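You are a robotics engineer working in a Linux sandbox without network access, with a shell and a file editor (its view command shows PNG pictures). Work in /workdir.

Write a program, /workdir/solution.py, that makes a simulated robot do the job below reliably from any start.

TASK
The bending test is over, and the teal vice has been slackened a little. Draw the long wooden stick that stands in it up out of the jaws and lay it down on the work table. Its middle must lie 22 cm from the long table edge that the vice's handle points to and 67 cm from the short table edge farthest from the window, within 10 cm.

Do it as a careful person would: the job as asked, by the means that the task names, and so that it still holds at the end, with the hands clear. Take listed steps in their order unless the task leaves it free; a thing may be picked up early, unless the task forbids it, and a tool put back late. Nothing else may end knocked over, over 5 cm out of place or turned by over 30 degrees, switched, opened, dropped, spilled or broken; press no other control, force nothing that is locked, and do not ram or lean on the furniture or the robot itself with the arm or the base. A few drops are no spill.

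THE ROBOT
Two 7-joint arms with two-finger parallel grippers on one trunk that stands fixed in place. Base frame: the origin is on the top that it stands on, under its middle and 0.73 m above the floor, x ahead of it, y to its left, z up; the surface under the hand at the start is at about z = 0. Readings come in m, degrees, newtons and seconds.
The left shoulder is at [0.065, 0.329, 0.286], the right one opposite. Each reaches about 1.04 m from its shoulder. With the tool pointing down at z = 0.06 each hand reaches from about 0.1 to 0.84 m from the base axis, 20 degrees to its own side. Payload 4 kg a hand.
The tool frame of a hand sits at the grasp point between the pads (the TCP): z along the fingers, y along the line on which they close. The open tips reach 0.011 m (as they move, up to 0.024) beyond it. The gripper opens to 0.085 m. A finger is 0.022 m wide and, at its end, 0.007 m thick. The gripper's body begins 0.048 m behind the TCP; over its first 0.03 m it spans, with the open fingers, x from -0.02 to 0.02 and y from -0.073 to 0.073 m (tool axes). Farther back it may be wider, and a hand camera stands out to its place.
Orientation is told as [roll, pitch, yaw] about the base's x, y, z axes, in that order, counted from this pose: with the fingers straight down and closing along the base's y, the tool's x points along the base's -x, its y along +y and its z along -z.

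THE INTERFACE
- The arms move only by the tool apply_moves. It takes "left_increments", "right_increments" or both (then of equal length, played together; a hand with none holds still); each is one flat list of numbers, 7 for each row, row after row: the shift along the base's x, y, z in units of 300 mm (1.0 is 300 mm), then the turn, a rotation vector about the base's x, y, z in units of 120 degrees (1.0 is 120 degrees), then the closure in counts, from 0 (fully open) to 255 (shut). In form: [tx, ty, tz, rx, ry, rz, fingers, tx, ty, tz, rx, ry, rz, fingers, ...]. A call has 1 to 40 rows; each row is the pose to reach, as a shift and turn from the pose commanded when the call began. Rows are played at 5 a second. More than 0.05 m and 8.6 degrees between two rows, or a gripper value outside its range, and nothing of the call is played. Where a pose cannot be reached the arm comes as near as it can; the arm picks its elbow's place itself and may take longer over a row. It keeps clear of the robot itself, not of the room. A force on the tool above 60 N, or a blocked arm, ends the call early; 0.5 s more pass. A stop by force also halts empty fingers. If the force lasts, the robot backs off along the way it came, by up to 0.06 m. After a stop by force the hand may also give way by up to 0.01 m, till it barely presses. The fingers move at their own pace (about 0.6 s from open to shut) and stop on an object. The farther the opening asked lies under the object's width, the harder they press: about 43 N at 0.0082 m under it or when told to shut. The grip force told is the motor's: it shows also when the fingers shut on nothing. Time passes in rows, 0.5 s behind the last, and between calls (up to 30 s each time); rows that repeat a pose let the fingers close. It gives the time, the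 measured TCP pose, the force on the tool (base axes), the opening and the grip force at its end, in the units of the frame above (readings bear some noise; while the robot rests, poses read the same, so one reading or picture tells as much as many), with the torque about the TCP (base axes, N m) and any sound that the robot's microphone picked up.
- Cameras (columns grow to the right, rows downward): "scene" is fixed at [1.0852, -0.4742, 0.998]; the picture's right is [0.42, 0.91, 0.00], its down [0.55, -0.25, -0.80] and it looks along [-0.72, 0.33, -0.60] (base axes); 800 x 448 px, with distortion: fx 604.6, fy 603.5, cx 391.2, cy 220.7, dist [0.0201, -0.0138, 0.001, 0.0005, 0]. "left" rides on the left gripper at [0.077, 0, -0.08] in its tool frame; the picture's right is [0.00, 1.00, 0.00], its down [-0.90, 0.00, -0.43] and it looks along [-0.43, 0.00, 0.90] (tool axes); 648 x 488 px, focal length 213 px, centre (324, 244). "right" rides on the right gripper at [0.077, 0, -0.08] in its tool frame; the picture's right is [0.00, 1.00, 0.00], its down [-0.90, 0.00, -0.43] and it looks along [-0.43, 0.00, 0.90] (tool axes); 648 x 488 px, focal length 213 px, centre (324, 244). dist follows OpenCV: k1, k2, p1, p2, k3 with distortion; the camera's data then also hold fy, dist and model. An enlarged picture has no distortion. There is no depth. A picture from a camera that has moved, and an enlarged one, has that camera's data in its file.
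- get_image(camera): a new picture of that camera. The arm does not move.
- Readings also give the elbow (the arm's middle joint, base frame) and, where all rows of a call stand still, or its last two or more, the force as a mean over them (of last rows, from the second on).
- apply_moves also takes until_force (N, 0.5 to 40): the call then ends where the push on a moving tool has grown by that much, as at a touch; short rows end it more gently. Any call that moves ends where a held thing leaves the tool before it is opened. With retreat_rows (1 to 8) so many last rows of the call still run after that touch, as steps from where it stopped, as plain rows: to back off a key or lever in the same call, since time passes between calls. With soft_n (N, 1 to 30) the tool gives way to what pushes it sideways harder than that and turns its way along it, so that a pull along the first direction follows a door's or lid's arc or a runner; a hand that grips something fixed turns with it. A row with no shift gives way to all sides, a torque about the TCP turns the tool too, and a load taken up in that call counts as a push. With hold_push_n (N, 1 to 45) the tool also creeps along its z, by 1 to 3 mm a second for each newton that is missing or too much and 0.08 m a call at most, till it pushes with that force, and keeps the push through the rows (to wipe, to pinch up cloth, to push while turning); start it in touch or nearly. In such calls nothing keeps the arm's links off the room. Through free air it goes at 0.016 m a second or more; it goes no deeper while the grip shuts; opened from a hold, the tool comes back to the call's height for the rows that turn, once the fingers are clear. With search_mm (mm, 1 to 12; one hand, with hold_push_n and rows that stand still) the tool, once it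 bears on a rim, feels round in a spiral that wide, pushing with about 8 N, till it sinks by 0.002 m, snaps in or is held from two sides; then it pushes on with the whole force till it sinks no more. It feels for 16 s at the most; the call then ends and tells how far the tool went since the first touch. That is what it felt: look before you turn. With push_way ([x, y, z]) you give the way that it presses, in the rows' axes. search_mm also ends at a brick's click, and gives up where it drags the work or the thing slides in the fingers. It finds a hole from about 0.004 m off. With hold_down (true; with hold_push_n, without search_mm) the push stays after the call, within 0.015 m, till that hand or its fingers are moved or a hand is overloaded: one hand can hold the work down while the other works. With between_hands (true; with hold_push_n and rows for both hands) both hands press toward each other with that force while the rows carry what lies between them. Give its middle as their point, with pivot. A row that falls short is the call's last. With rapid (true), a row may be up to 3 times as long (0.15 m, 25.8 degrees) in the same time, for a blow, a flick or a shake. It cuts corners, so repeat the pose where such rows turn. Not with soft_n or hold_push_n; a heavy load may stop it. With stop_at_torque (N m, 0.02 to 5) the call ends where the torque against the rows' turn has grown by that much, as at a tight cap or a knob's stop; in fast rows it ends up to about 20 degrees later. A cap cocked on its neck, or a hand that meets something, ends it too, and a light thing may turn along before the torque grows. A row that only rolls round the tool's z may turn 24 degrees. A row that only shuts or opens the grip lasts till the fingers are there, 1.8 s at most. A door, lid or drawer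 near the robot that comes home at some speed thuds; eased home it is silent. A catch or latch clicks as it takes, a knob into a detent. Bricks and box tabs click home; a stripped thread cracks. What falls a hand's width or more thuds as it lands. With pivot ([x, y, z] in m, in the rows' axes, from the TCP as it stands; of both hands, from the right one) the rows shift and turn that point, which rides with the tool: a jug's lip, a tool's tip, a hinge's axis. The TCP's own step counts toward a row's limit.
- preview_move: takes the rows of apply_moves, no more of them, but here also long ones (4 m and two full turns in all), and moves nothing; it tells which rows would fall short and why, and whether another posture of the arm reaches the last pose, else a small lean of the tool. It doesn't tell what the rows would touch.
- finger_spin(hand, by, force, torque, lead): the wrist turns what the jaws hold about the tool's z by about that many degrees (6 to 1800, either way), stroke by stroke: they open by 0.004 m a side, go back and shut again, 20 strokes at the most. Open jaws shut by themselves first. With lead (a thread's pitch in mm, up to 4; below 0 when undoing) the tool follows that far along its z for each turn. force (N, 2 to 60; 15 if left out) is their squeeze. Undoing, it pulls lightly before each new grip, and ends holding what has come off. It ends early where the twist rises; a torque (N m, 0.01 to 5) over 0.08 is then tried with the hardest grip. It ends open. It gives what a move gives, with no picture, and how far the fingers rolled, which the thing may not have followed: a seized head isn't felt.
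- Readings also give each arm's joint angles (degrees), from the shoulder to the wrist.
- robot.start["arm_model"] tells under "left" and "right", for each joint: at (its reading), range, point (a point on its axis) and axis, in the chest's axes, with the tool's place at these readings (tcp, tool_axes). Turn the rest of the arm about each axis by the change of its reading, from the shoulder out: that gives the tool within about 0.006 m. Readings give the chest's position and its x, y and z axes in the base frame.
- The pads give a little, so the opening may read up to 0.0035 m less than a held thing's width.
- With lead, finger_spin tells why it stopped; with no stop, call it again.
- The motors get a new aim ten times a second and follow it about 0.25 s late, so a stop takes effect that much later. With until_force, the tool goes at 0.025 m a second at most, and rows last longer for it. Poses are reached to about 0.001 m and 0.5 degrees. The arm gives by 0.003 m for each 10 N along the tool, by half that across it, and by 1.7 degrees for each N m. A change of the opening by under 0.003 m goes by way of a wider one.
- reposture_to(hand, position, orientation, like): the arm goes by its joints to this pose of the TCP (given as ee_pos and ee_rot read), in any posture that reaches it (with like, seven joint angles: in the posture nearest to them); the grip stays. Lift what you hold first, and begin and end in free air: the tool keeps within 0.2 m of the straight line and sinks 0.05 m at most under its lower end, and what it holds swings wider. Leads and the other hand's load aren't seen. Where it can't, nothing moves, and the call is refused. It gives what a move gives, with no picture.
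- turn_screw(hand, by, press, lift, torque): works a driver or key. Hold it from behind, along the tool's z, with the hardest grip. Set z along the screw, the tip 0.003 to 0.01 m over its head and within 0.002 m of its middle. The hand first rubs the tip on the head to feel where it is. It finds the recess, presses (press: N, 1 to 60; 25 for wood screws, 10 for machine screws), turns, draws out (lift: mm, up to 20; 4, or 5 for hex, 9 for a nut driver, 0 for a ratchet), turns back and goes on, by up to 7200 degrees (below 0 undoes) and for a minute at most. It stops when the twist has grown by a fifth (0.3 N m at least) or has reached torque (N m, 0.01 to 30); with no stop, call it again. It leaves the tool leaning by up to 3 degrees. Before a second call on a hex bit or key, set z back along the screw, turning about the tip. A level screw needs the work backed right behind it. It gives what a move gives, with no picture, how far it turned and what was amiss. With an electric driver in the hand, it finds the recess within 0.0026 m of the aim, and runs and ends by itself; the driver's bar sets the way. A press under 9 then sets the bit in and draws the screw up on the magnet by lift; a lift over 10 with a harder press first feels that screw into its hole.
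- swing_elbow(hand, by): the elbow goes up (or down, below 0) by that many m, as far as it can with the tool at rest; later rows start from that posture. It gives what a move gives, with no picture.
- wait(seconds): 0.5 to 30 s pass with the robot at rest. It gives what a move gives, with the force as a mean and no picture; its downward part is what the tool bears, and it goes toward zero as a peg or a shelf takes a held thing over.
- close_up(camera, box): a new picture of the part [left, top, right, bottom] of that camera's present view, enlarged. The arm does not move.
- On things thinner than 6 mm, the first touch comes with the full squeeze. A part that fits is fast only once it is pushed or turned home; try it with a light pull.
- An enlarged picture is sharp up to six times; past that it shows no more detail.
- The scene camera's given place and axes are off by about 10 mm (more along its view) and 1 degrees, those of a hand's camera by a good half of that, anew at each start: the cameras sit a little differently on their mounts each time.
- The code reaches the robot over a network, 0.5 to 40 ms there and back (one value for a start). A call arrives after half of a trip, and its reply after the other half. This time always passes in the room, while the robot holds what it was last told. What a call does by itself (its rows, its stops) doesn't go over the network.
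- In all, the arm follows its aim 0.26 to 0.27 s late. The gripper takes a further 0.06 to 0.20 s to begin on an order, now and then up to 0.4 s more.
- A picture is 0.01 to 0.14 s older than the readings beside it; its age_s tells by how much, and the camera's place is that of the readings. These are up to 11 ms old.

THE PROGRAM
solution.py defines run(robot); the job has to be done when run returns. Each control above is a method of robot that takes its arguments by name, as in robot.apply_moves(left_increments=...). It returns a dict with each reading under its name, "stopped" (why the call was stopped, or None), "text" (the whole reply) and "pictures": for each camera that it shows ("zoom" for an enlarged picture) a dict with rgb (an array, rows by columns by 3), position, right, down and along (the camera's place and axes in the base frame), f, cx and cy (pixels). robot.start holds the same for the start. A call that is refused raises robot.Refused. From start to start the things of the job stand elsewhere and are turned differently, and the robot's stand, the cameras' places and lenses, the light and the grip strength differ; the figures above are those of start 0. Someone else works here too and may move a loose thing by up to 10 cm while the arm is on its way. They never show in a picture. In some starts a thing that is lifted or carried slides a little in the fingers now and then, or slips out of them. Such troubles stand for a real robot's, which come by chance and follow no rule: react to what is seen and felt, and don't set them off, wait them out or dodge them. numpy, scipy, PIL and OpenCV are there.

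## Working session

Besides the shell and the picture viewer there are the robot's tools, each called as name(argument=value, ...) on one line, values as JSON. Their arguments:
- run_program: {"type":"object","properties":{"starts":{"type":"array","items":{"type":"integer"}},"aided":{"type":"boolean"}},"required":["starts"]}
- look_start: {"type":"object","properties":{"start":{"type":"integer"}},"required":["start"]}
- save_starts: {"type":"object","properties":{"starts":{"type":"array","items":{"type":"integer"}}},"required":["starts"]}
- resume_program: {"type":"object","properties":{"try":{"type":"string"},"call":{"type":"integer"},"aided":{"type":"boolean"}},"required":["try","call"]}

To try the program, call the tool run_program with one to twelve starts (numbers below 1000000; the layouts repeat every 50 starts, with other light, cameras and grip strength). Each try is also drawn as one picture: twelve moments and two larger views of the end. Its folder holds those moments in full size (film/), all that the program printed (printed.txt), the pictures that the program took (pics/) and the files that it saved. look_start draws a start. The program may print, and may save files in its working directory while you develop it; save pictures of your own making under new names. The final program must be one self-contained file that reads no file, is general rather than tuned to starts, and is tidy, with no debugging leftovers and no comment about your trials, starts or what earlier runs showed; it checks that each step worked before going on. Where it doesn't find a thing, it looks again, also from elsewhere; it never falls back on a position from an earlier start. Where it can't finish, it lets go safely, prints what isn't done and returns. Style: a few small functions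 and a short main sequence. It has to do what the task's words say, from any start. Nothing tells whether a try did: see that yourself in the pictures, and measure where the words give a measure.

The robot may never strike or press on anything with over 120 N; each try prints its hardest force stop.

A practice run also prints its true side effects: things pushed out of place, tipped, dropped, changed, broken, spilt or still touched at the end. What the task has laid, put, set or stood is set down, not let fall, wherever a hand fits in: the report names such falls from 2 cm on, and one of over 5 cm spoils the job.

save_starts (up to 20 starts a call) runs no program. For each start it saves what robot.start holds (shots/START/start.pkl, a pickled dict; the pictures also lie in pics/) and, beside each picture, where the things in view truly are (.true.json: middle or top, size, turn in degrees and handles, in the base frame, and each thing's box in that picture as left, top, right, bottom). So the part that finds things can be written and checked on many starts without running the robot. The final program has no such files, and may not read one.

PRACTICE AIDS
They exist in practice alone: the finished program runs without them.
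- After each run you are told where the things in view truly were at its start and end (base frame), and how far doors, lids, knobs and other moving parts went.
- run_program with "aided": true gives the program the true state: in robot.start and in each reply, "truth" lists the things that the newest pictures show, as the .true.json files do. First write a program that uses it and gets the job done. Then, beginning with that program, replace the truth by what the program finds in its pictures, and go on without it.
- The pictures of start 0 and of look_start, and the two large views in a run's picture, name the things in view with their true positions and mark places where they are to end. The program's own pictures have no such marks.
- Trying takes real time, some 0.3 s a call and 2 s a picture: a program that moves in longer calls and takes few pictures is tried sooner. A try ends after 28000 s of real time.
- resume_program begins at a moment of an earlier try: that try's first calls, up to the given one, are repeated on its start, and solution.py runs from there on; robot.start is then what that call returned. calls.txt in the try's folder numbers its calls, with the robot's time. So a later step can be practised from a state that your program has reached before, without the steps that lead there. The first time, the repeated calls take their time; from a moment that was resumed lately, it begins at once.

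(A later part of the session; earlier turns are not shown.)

View /workdir/pics/m0.png

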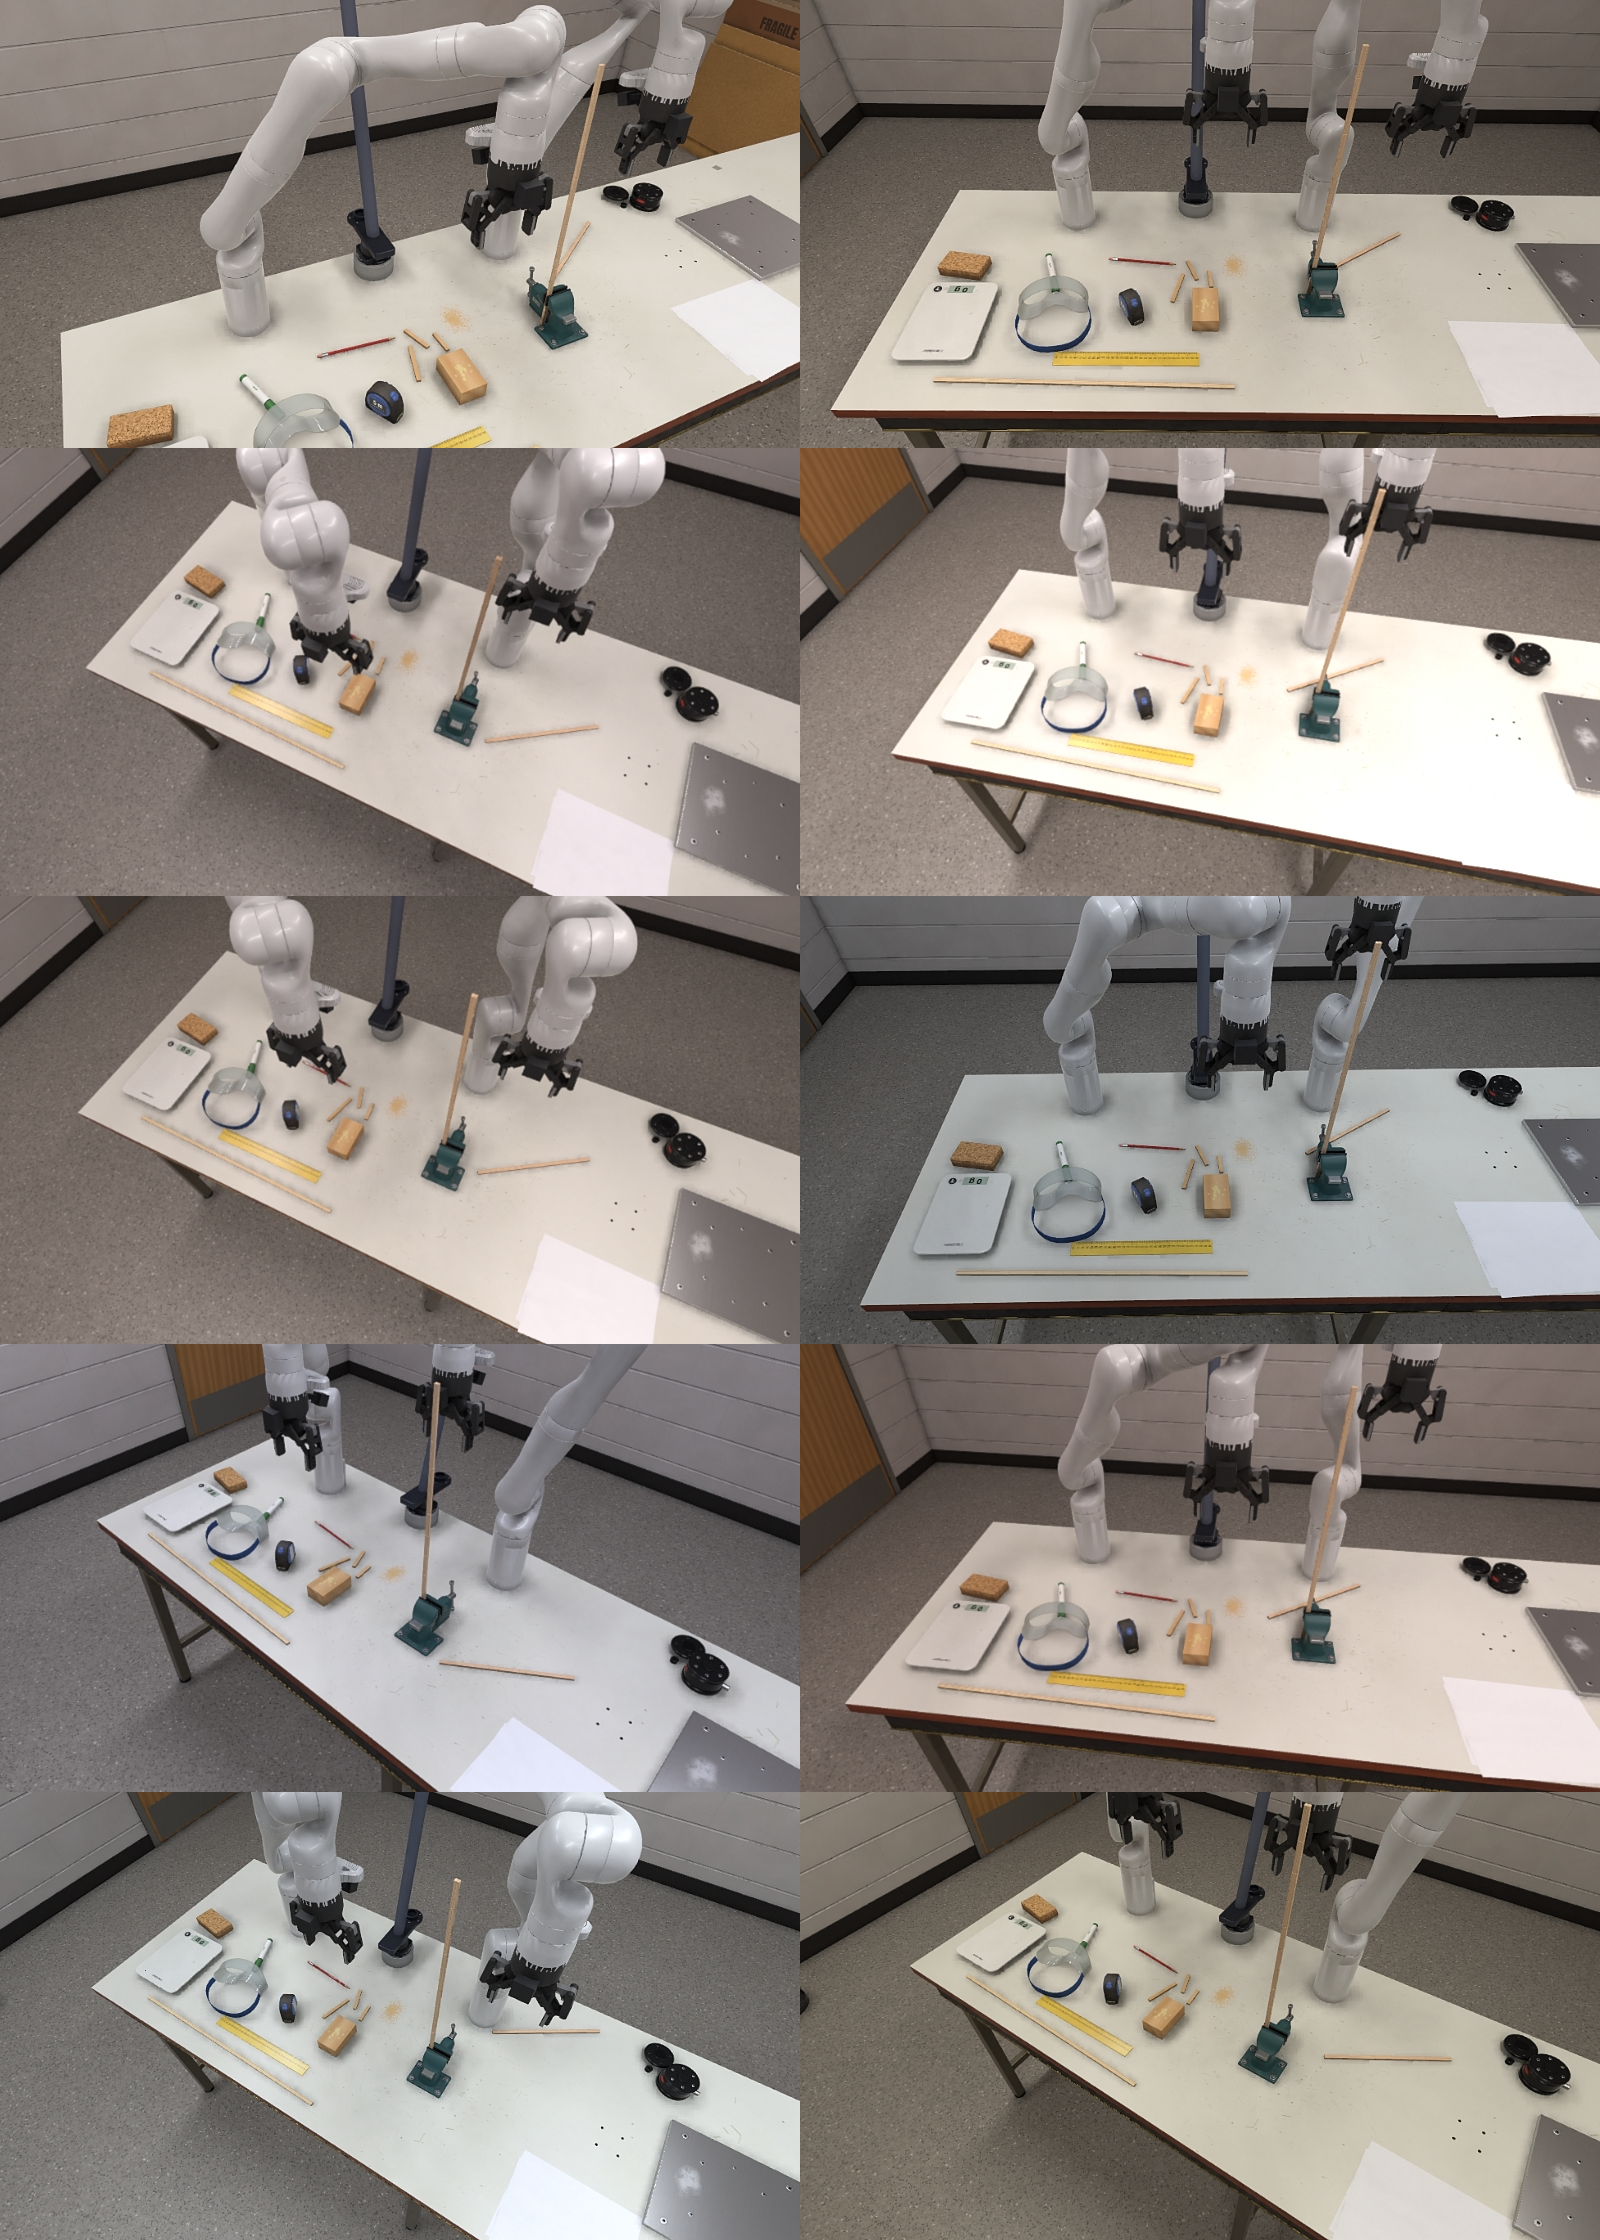

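View /workdir/pics/m1.png

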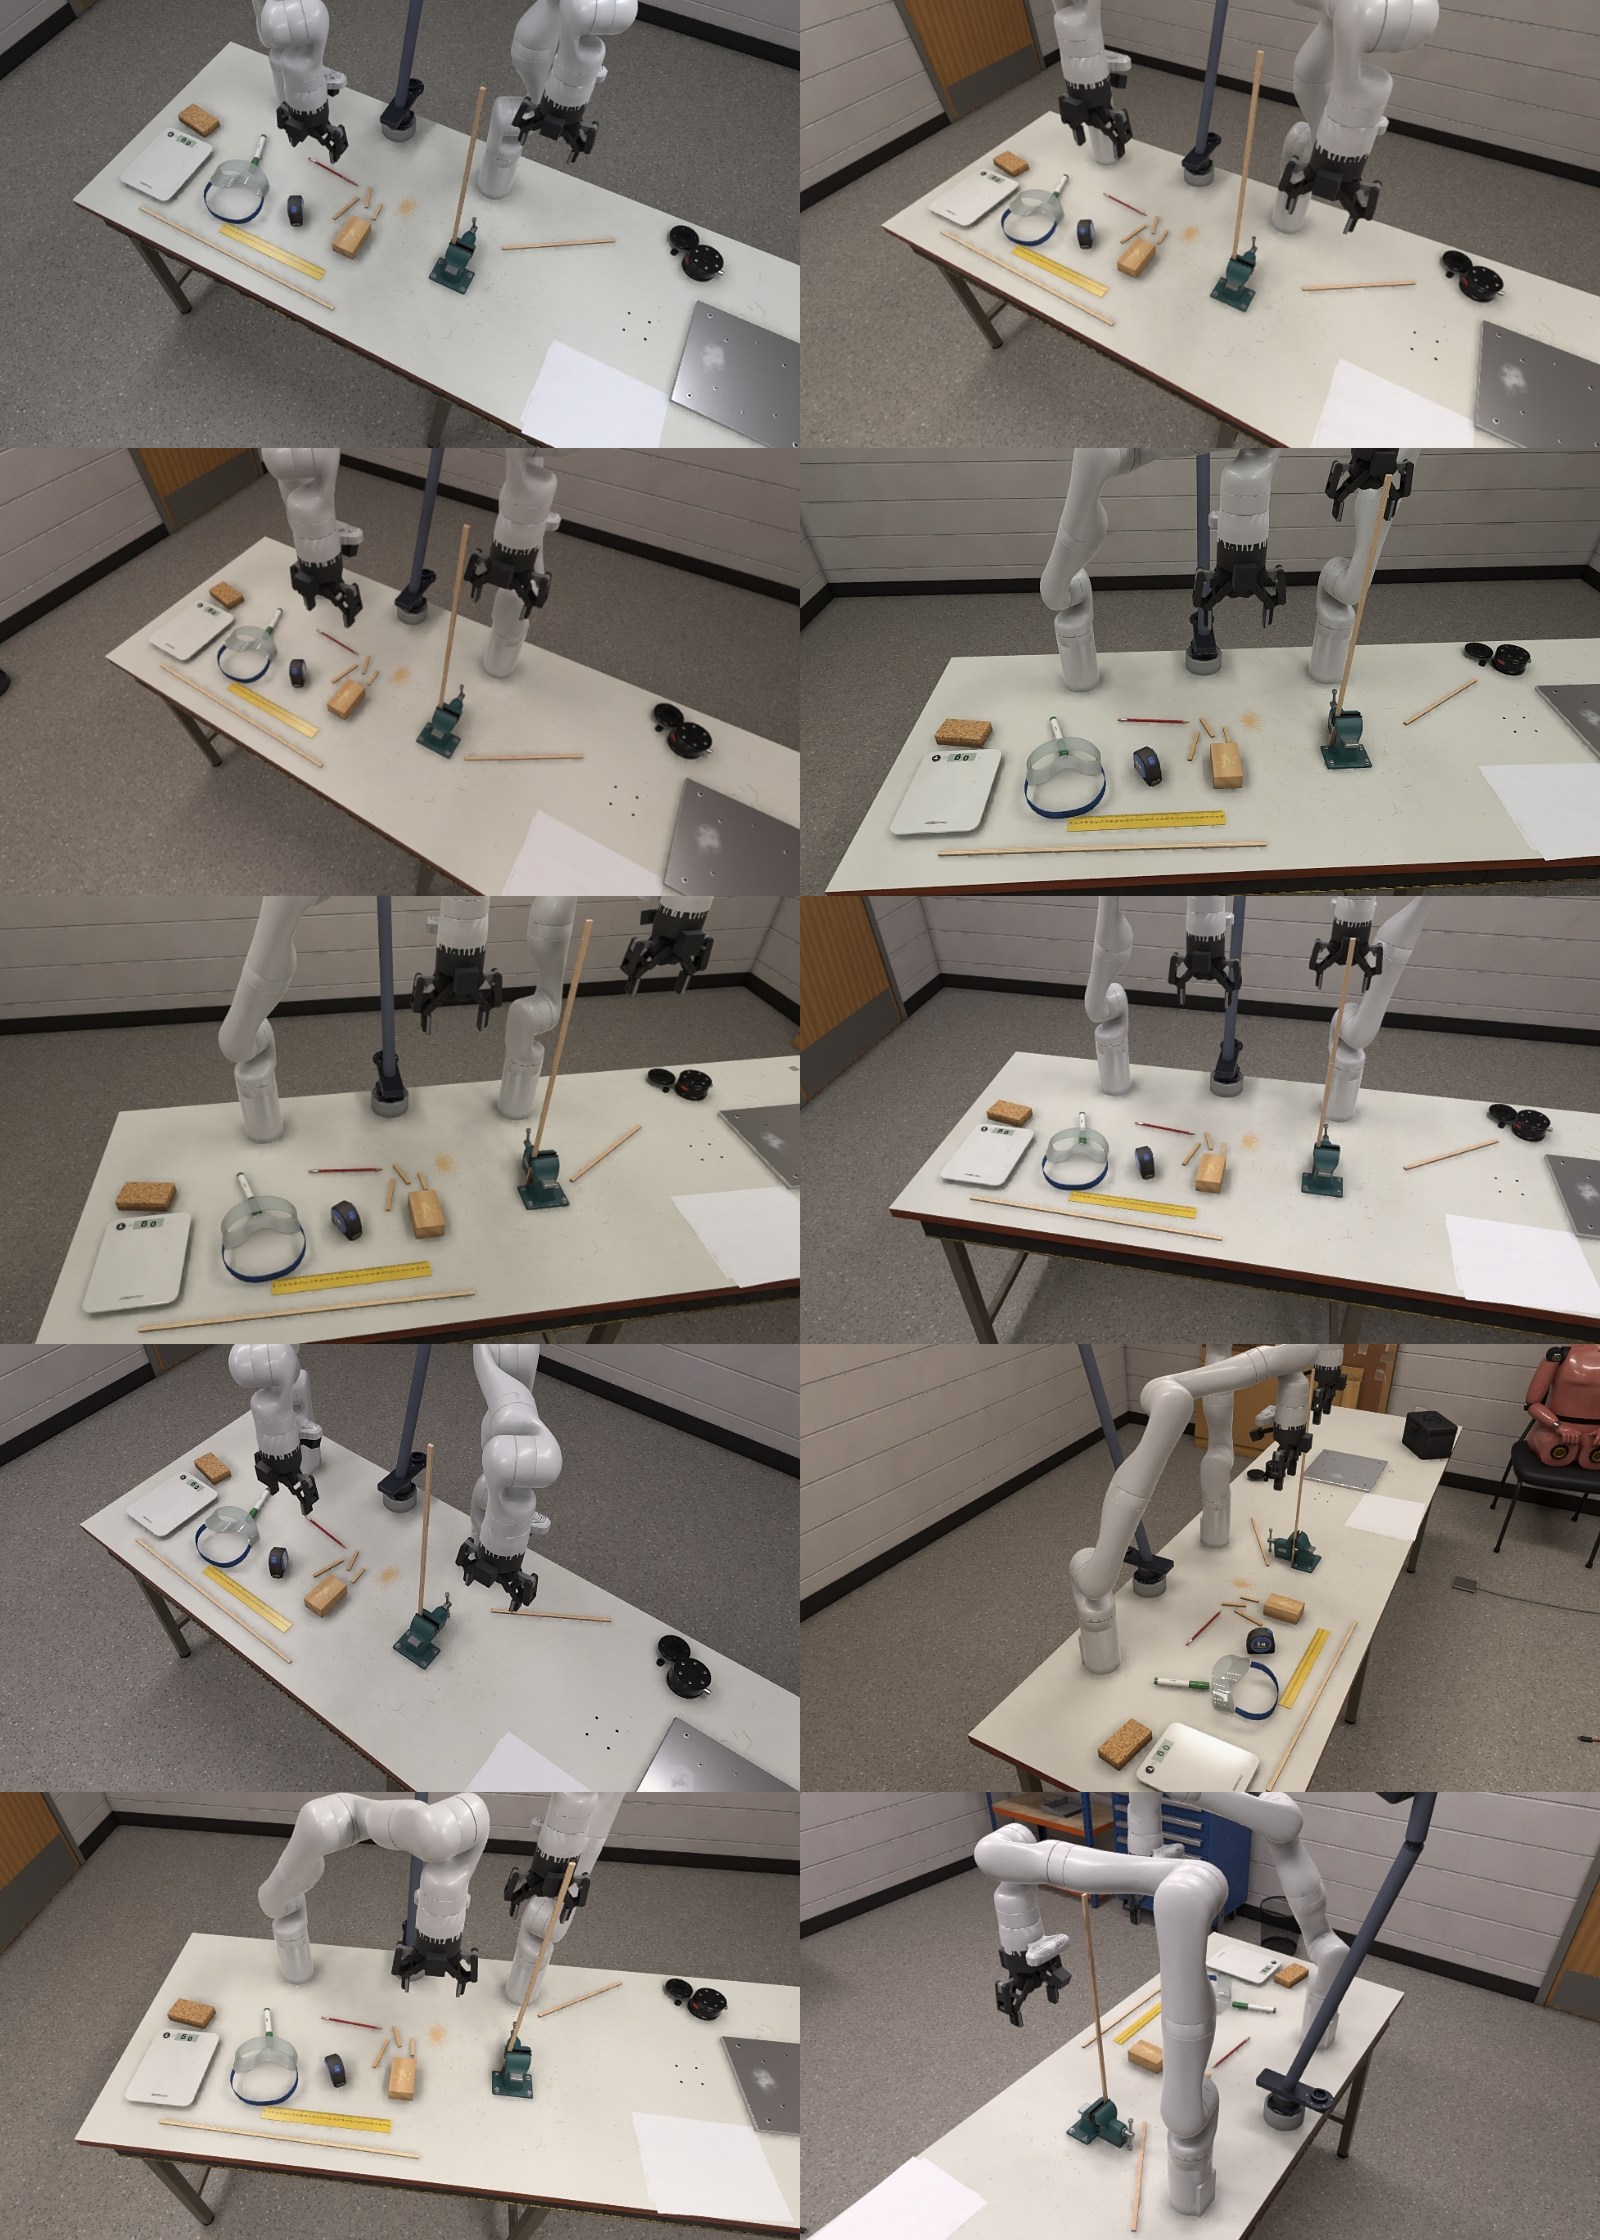

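```bash
cd /workdir; python3 - <<'E'
from PIL import Image
for cam in ('left','right'):
    im=Image.new('RGB',(648*3,300*7))
    for j in range(20):
        im.paste(Image.open(f'/workdir/shots/{j}/pics/000_{cam}.png').crop((0,0,648,300)),((j%3)*648,(j//3)*300))
    im.save(f'/workdir/pics/m_{cam}.png')
import pickle
for i in range(20):
    s=pickle.load(open(f'shots/{i}/start.pkl','rb'))
    print(i,s['left_joint angles'],s['left_elbow'],s['right_joint angles'],s['right_elbow'],s['pictures']['left']['f'],s['pictures']['right']['f'], 'dist' in s['pictures']['left'], s['pictures']['left']['rgb'].shape, s['pictures']['scene']['rgb'].shape)
E
```

```text
0 [101.6, -29.5, 71.1, 85.4, 28.6, 103.2, 153.9] [0.1102, 0.5245, 0.6557] [41.4, 33.8, -0.1, 38.6, 0.1, 107.6, 138.5] [0.239, -0.1762, 0.6348] 212.7 212.7 False (488, 648, 3) (448, 800, 3)
1 [-112.3, -7.6, -82.6, 85.6, -7.6, 95.3, -150.9] [0.0733, 0.2695, 0.7035] [51.1, 26.7, 3.0, 44.3, -1.4, 109.0, 131.2] [0.1823, -0.1833, 0.6634] 212.7 212.7 False (488, 648, 3) (448, 800, 3)
2 [-71.8, -14.6, -41.3, 81.4, -10.1, 109.4, -152.0] [0.0179, 0.2269, 0.6902] [44.7, 38.7, 1.0, 29.5, -0.7, 111.7, 135.8] [0.2482, -0.1489, 0.6138] 212.7 212.7 False (488, 648, 3) (448, 800, 3)
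3 [-71.1, -13.8, -44.5, 82.8, -10.1, 106.9, -155.5] [0.0187, 0.2329, 0.6932] [50.9, 26.0, 3.1, 45.9, -1.4, 108.0, 131.5] [0.179, -0.1909, 0.663] 212.7 212.7 False (488, 648, 3) (448, 800, 3)
4 [-33.9, -5.1, -7.3, 90.4, -0.6, 94.6, -153.5] [0.0274, 0.3133, 0.7049] [46.7, 40.1, 6.0, 26.8, -4.2, 113.1, 136.2] [0.2495, -0.1341, 0.6073] 212.7 212.7 False (488, 648, 3) (448, 800, 3)
5 [58.8, -18.6, 25.2, 82.9, 8.5, 113.8, 148.7] [-0.0059, 0.4426, 0.6841] [43.4, 36.6, 0.3, 33.6, -0.2, 109.7, 136.7] [0.2431, -0.1612, 0.6251] 212.7 212.7 False (488, 648, 3) (448, 800, 3)
6 [84.6, -18.7, 40.4, 85.3, 12.7, 108.8, 138.4] [0.0538, 0.4625, 0.6867] [40.6, 32.5, 0.1, 40.9, -0.1, 106.5, 139.4] [0.2341, -0.188, 0.6385] 212.7 212.7 False (488, 648, 3) (448, 800, 3)
7 [-44.5, -12.0, -20.9, 79.3, -4.6, 111.9, -157.7] [-0.0099, 0.2714, 0.695] [45.2, 40.4, -0.4, 26.3, 0.3, 113.2, 134.6] [0.2575, -0.1379, 0.6058] 212.7 212.7 False (488, 648, 3) (448, 800, 3)
8 [-33.3, -2.9, -11.0, 83.2, -0.6, 99.6, -157.8] [0.0386, 0.3255, 0.7058] [51.9, 27.6, 0.7, 49.1, -0.3, 103.2, 128.6] [0.1851, -0.1773, 0.6609] 212.7 212.7 False (488, 648, 3) (448, 800, 3)
9 [62.8, -15.3, 29.8, 90.1, 7.7, 103.2, 147.8] [0.0143, 0.4304, 0.6919] [47.1, 22.7, 2.8, 44.9, -1.2, 112.4, 135.1] [0.1728, -0.2132, 0.6732] 212.7 212.7 False (488, 648, 3) (448, 800, 3)
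10 [-27.1, -4.3, 0.8, 76.5, 0.1, 107.7, -152.1] [0.0294, 0.321, 0.7035] [42.5, 35.5, -0.1, 35.7, 0.1, 108.9, 137.4] [0.2431, -0.1694, 0.6286] 212.7 212.7 False (488, 648, 3) (448, 800, 3)
11 [19.3, 14.3, 50.1, 73.4, -11.0, 97.1, -151.5] [0.1654, 0.3027, 0.6958] [40.2, 32.3, -0.6, 41.3, 0.3, 106.4, 139.4] [0.2324, -0.1901, 0.6388] 212.7 212.7 False (488, 648, 3) (448, 800, 3)
12 [-78.2, -15.9, -49.3, 85.7, -12.3, 104.5, -153.1] [0.0308, 0.2124, 0.6868] [44.6, 39.1, -0.1, 28.9, 0.0, 111.9, 135.2] [0.2571, -0.1472, 0.612] 212.7 212.7 False (488, 648, 3) (448, 800, 3)
13 [66.8, -14.1, 32.1, 75.8, 8.3, 116.0, 148.2] [0.0213, 0.4228, 0.6965] [40.9, 33.0, -0.1, 40.1, 0.1, 106.9, 139.0] [0.2383, -0.1848, 0.6379] 212.7 212.7 False (488, 648, 3) (448, 800, 3)
14 [-20.7, -2.3, 0.9, 76.7, 0.0, 105.6, -158.4] [0.0437, 0.3295, 0.7047] [52.0, 28.7, 3.1, 39.4, -1.5, 111.9, 130.2] [0.1891, -0.1772, 0.6527] 212.7 212.7 False (488, 648, 3) (448, 800, 3)
15 [61.1, -15.9, 28.1, 85.0, 7.8, 108.9, 148.6] [0.0088, 0.4288, 0.692] [46.9, 22.3, 2.7, 46.3, -1.1, 111.4, 135.2] [0.1737, -0.2173, 0.6745] 212.7 212.7 False (488, 648, 3) (448, 800, 3)
16 [1.6, 10.3, 38.7, 76.0, -6.5, 95.8, -144.0] [0.1383, 0.3342, 0.6974] [45.2, 40.5, -0.3, 26.1, 0.2, 113.3, 134.6] [0.2557, -0.1418, 0.605] 212.7 212.7 False (488, 648, 3) (448, 800, 3)
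17 [-12.7, -1.5, 5.1, 80.2, 0.1, 101.3, -162.2] [0.0462, 0.3335, 0.7057] [52.6, 27.9, 1.8, 48.6, -0.9, 103.4, 128.7] [0.1849, -0.1784, 0.6562] 212.7 212.7 False (488, 648, 3) (448, 800, 3)
18 [34.6, -12.1, 11.7, 88.8, 2.5, 103.0, 157.4] [-0.0101, 0.3842, 0.7001] [46.3, 40.2, 3.9, 26.7, -2.7, 113.1, 135.7] [0.252, -0.136, 0.6077] 212.7 212.7 False (488, 648, 3) (448, 800, 3)
19 [-10.9, 0.1, 2.4, 85.6, 0.0, 94.3, -166.7] [0.0604, 0.3371, 0.7078] [51.5, 26.2, 6.1, 42.4, -2.9, 111.4, 132.9] [0.1797, -0.189, 0.6619] 212.7 212.7 False (488, 648, 3) (448, 800, 3)
```

View /workdir/pics/m_right.png

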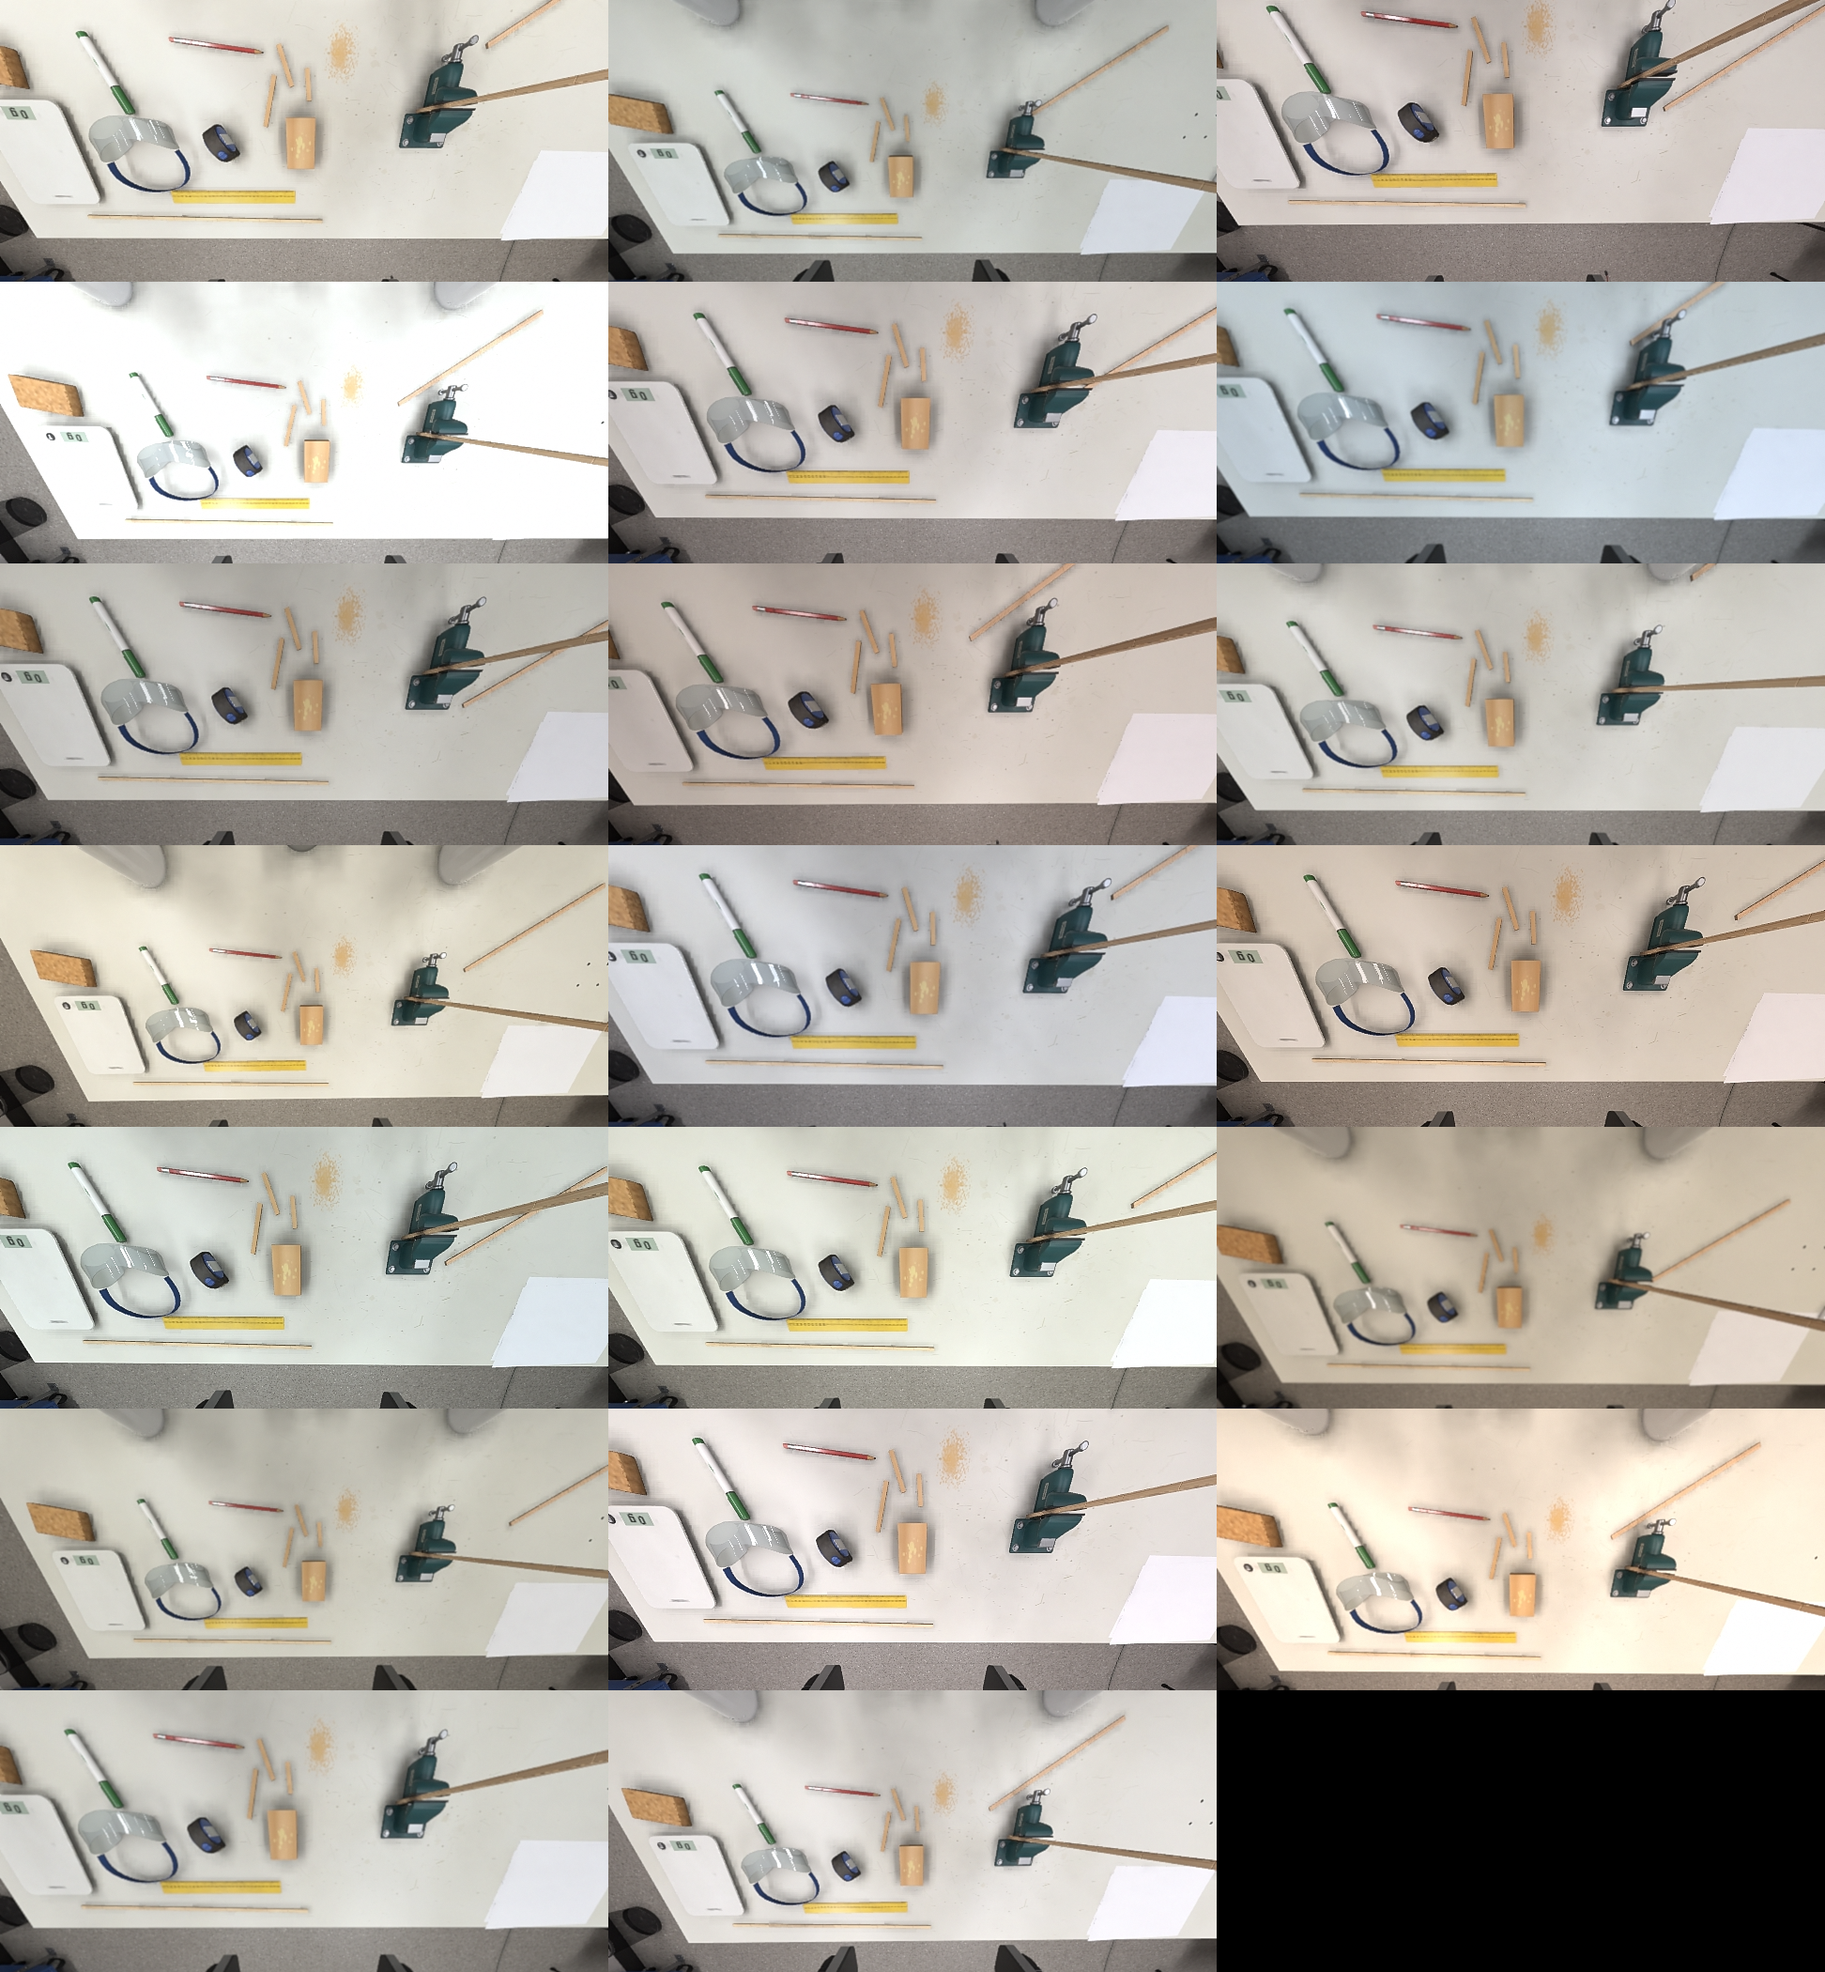

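```bash
cd /workdir; mkdir -p dev; cat > dev/util.py <<'E'
import numpy as np, cv2, pickle, json
from PIL import Image
def project(cam,P):
    d=np.asarray(P,float)-cam['position']
    z=d@np.asarray(cam['along']); x=d@np.asarray(cam['right'])/z; y=d@np.asarray(cam['down'])/z
    if 'dist' in cam:
        k1,k2,p1,p2,k3=cam['dist']; r2=x*x+y*y; k=1+k1*r2+k2*r2*r2+k3*r2**3
        x,y=x*k+2*p1*x*y+p2*(r2+2*x*x), y*k+p1*(r2+2*y*y)+2*p2*x*y
    return np.stack([cam['f']*x+cam['cx'],cam.get('fy',cam['f'])*y+cam['cy']],-1),z
def ortho(cam,x0=-0.3,x1=0.8,y0=-0.9,y1=0.8,res=0.002,z=0,grid=True):
    X,Y=np.meshgrid(np.arange(x0,x1,res),np.arange(y0,y1,res),indexing='ij')
    uv,d=project(cam,np.stack([X,Y,np.full_like(X,z)],-1)); uv[d<=0]=-1
    im=cv2.remap(cam['rgb'],uv[...,0].astype('f4'),uv[...,1].astype('f4'),cv2.INTER_LINEAR)
    if grid:
        for x in np.arange(np.ceil(x0*10)/10,x1,0.1):
            r=int(round((x-x0)/res)); im[r:r+1,::3]=(255,0,255); cv2.putText(im,'%.1f'%x,(0,r),0,0.4,(255,255,0))
        for y in np.arange(np.ceil(y0*10)/10,y1,0.1):
            c=int(round((y-y0)/res)); im[::3,c:c+1]=(255,0,255); cv2.putText(im,'%.1f'%y,(c,10),0,0.4,(255,255,0))
    return im
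def start(i): return pickle.load(open(f'/workdir/shots/{i}/start.pkl','rb'))
def loadpic(p):
    c=json.load(open(p.replace('.png','.json'))); c={k:(np.array(v) if isinstance(v,list) else v) for k,v in c.items()}
    c['rgb']=np.array(Image.open(p).convert('RGB')); return c
def save(im,n): Image.fromarray(im).save('/workdir/pics/'+n)
E
cd dev; python3 - <<'E'
from util import *
a=[ortho(start(i)['pictures'][c]) for i,c in ((1,'scene'),(18,'scene'),(9,'right'),(2,'scene'))]
save(np.vstack([np.hstack(a[:2]),np.hstack(a[2:])]),'o.png')
E
```

```text
(no output)
```

View /workdir/pics/o.png

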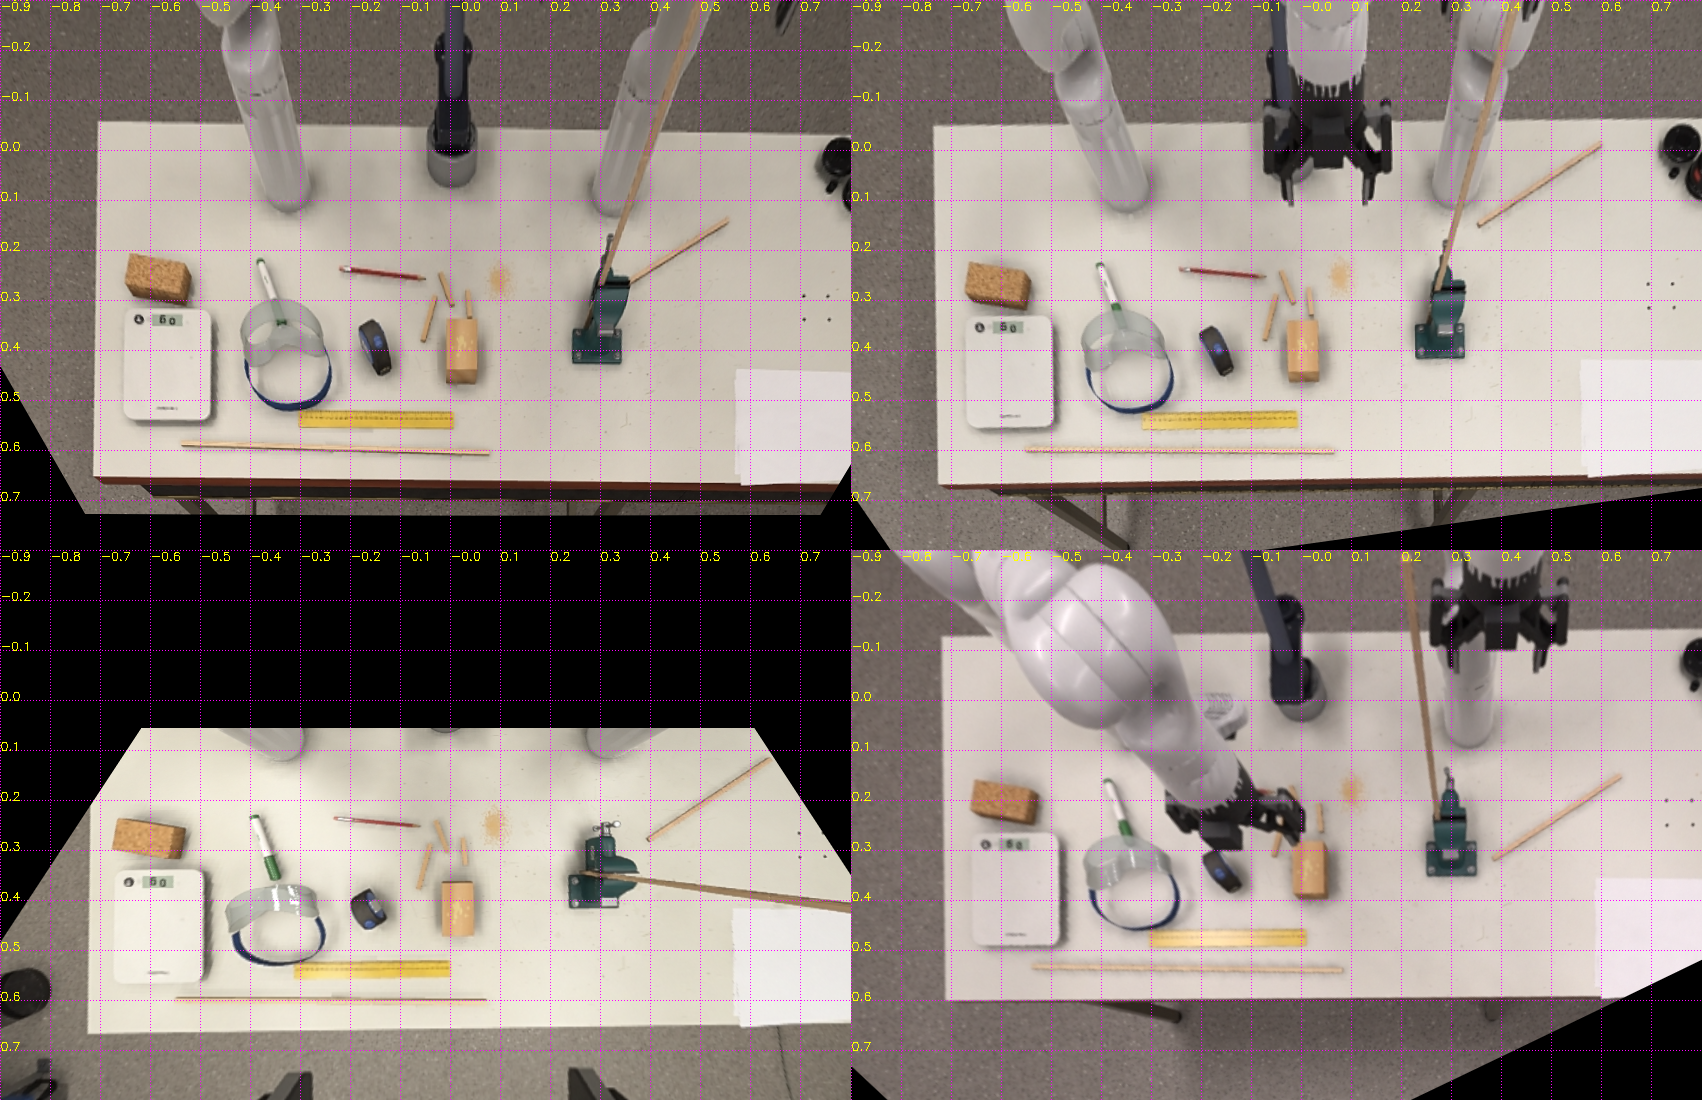

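```bash
cd /workdir; cat > solution.py <<'E'
import numpy as np
from scipy.spatial.transform import Rotation as Rot, Slerp
DOWN = Rot.from_matrix(np.diag([-1.0, 1.0, -1.0]))
def tool(z, x):
    z = np.array(z, float); z /= np.linalg.norm(z)
    x = np.array(x, float); x -= z * (x @ z); x /= np.linalg.norm(x)
    return Rot.from_matrix(np.column_stack([x, np.cross(z, x), z]))
class Hand:
    def __init__(s, robot, side, state):
        s.robot, s.side, s.state, s.grip = robot, side, state, 0
    @property
    def pos(s): return np.array(s.state[s.side + '_ee_pos'])
    @property
    def rot(s): return Rot.from_euler('xyz', s.state[s.side + '_ee_rot'], degrees=True) * DOWN
    def rows(s, way, step, turn):
        p, r = s.pos, s.rot; out = []
        for q, t in way:
            q = np.array(q, float)
            n = int(max(1, np.ceil(np.linalg.norm(q - p) / step), np.ceil(np.degrees((t * r.inv()).magnitude()) / turn)))
            d = (t * r.inv()).as_rotvec()
            for k in range(1, n + 1):
                out.append((p + (q - p) * k / n, Rot.from_rotvec(d * k / n) * r))
            p, r = q, t
        return out
    def go(s, *way, step=0.03, turn=6, hold=0, **kw):
        poses = s.rows(way, step, turn); poses += poses[-1:] * hold
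        for i in range(0, len(poses), 40):
            flat = []
            for p, r in poses[i:i + 40]:
                flat += [*((p - s.pos) / 0.3), *((r * s.rot.inv()).as_rotvec(degrees=True) / 120), s.grip]
            rep = s.robot.apply_moves(**{s.side + '_increments': [float(v) for v in flat]}, **kw)
            s.state.update(rep)
            print('>>', s.side, np.round(way[-1][0], 3), {k: v for k, v in rep.items() if k.startswith(s.side) or k in ('time', 'stopped')}, list(rep['pictures']))
            extra = [l for l in rep['text'].split('\n') if not l.startswith(('left_', 'right_', 'time', 'chest'))]
            if extra: print('   ', extra)
        return rep
def run(robot):
    st = dict(robot.start)
    L, R = Hand(robot, 'left', st), Hand(robot, 'right', st)
    seg = [t for t in st['truth'] if t['name'].startswith('long')]
    S = np.array(seg[0]['centre'][:2]); tab = [t for t in st['truth'] if t['name'] == 'work table'][0]['top']
    away = L.pos[:2] - S; away /= np.linalg.norm(away)
    L.go((np.r_[L.pos[:2] + 0.03 * away, L.pos[2]], L.rot), ([L.pos[0] + 0.03 * away[0], 0.62, 0.5], L.rot), ([0.33, 0.66, 0.5], L.rot))
    lay = tool([0, 0, -1], [0, 1, 0])
    R.go(([0.25, -0.1, 0.42], lay))
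    side = tool([0, 1, 0], [0, 0, 1])
    R.go(([S[0], S[1] - 0.15, 0.31], side))
    R.go(([S[0] + 0.08, S[1] - 0.13, 0.31], side))
    R.go(([S[0] - 0.08, S[1] - 0.13, 0.31], side))
    R.go(([S[0], S[1] - 0.10, 0.31], side))
    R.go(([S[0], S[1] - 0.014, 0.308], side), step=0.015)
    R.grip = 255
    R.go((R.pos, side), hold=5)
    R.go((R.pos + [0, 0, 0.04], side), step=0.01)
    R.go((R.pos + [0, 0, 0.09], side), step=0.015)
    G = np.array([max(tab[0] - 0.15, 0.145), tab[1] + 0.1])
    R.go(([0.25, G[1], 0.2], lay))
    R.go(([*G, 0.06], lay))
    R.go(([*G, 0.02], lay), until_force=4, step=0.005)
    R.grip = 150
    R.go((R.pos, lay), hold=3)
    R.go(([*G, 0.15], lay), ([0.25, G[1], 0.35], lay))
E
```

```text
(no output)
```

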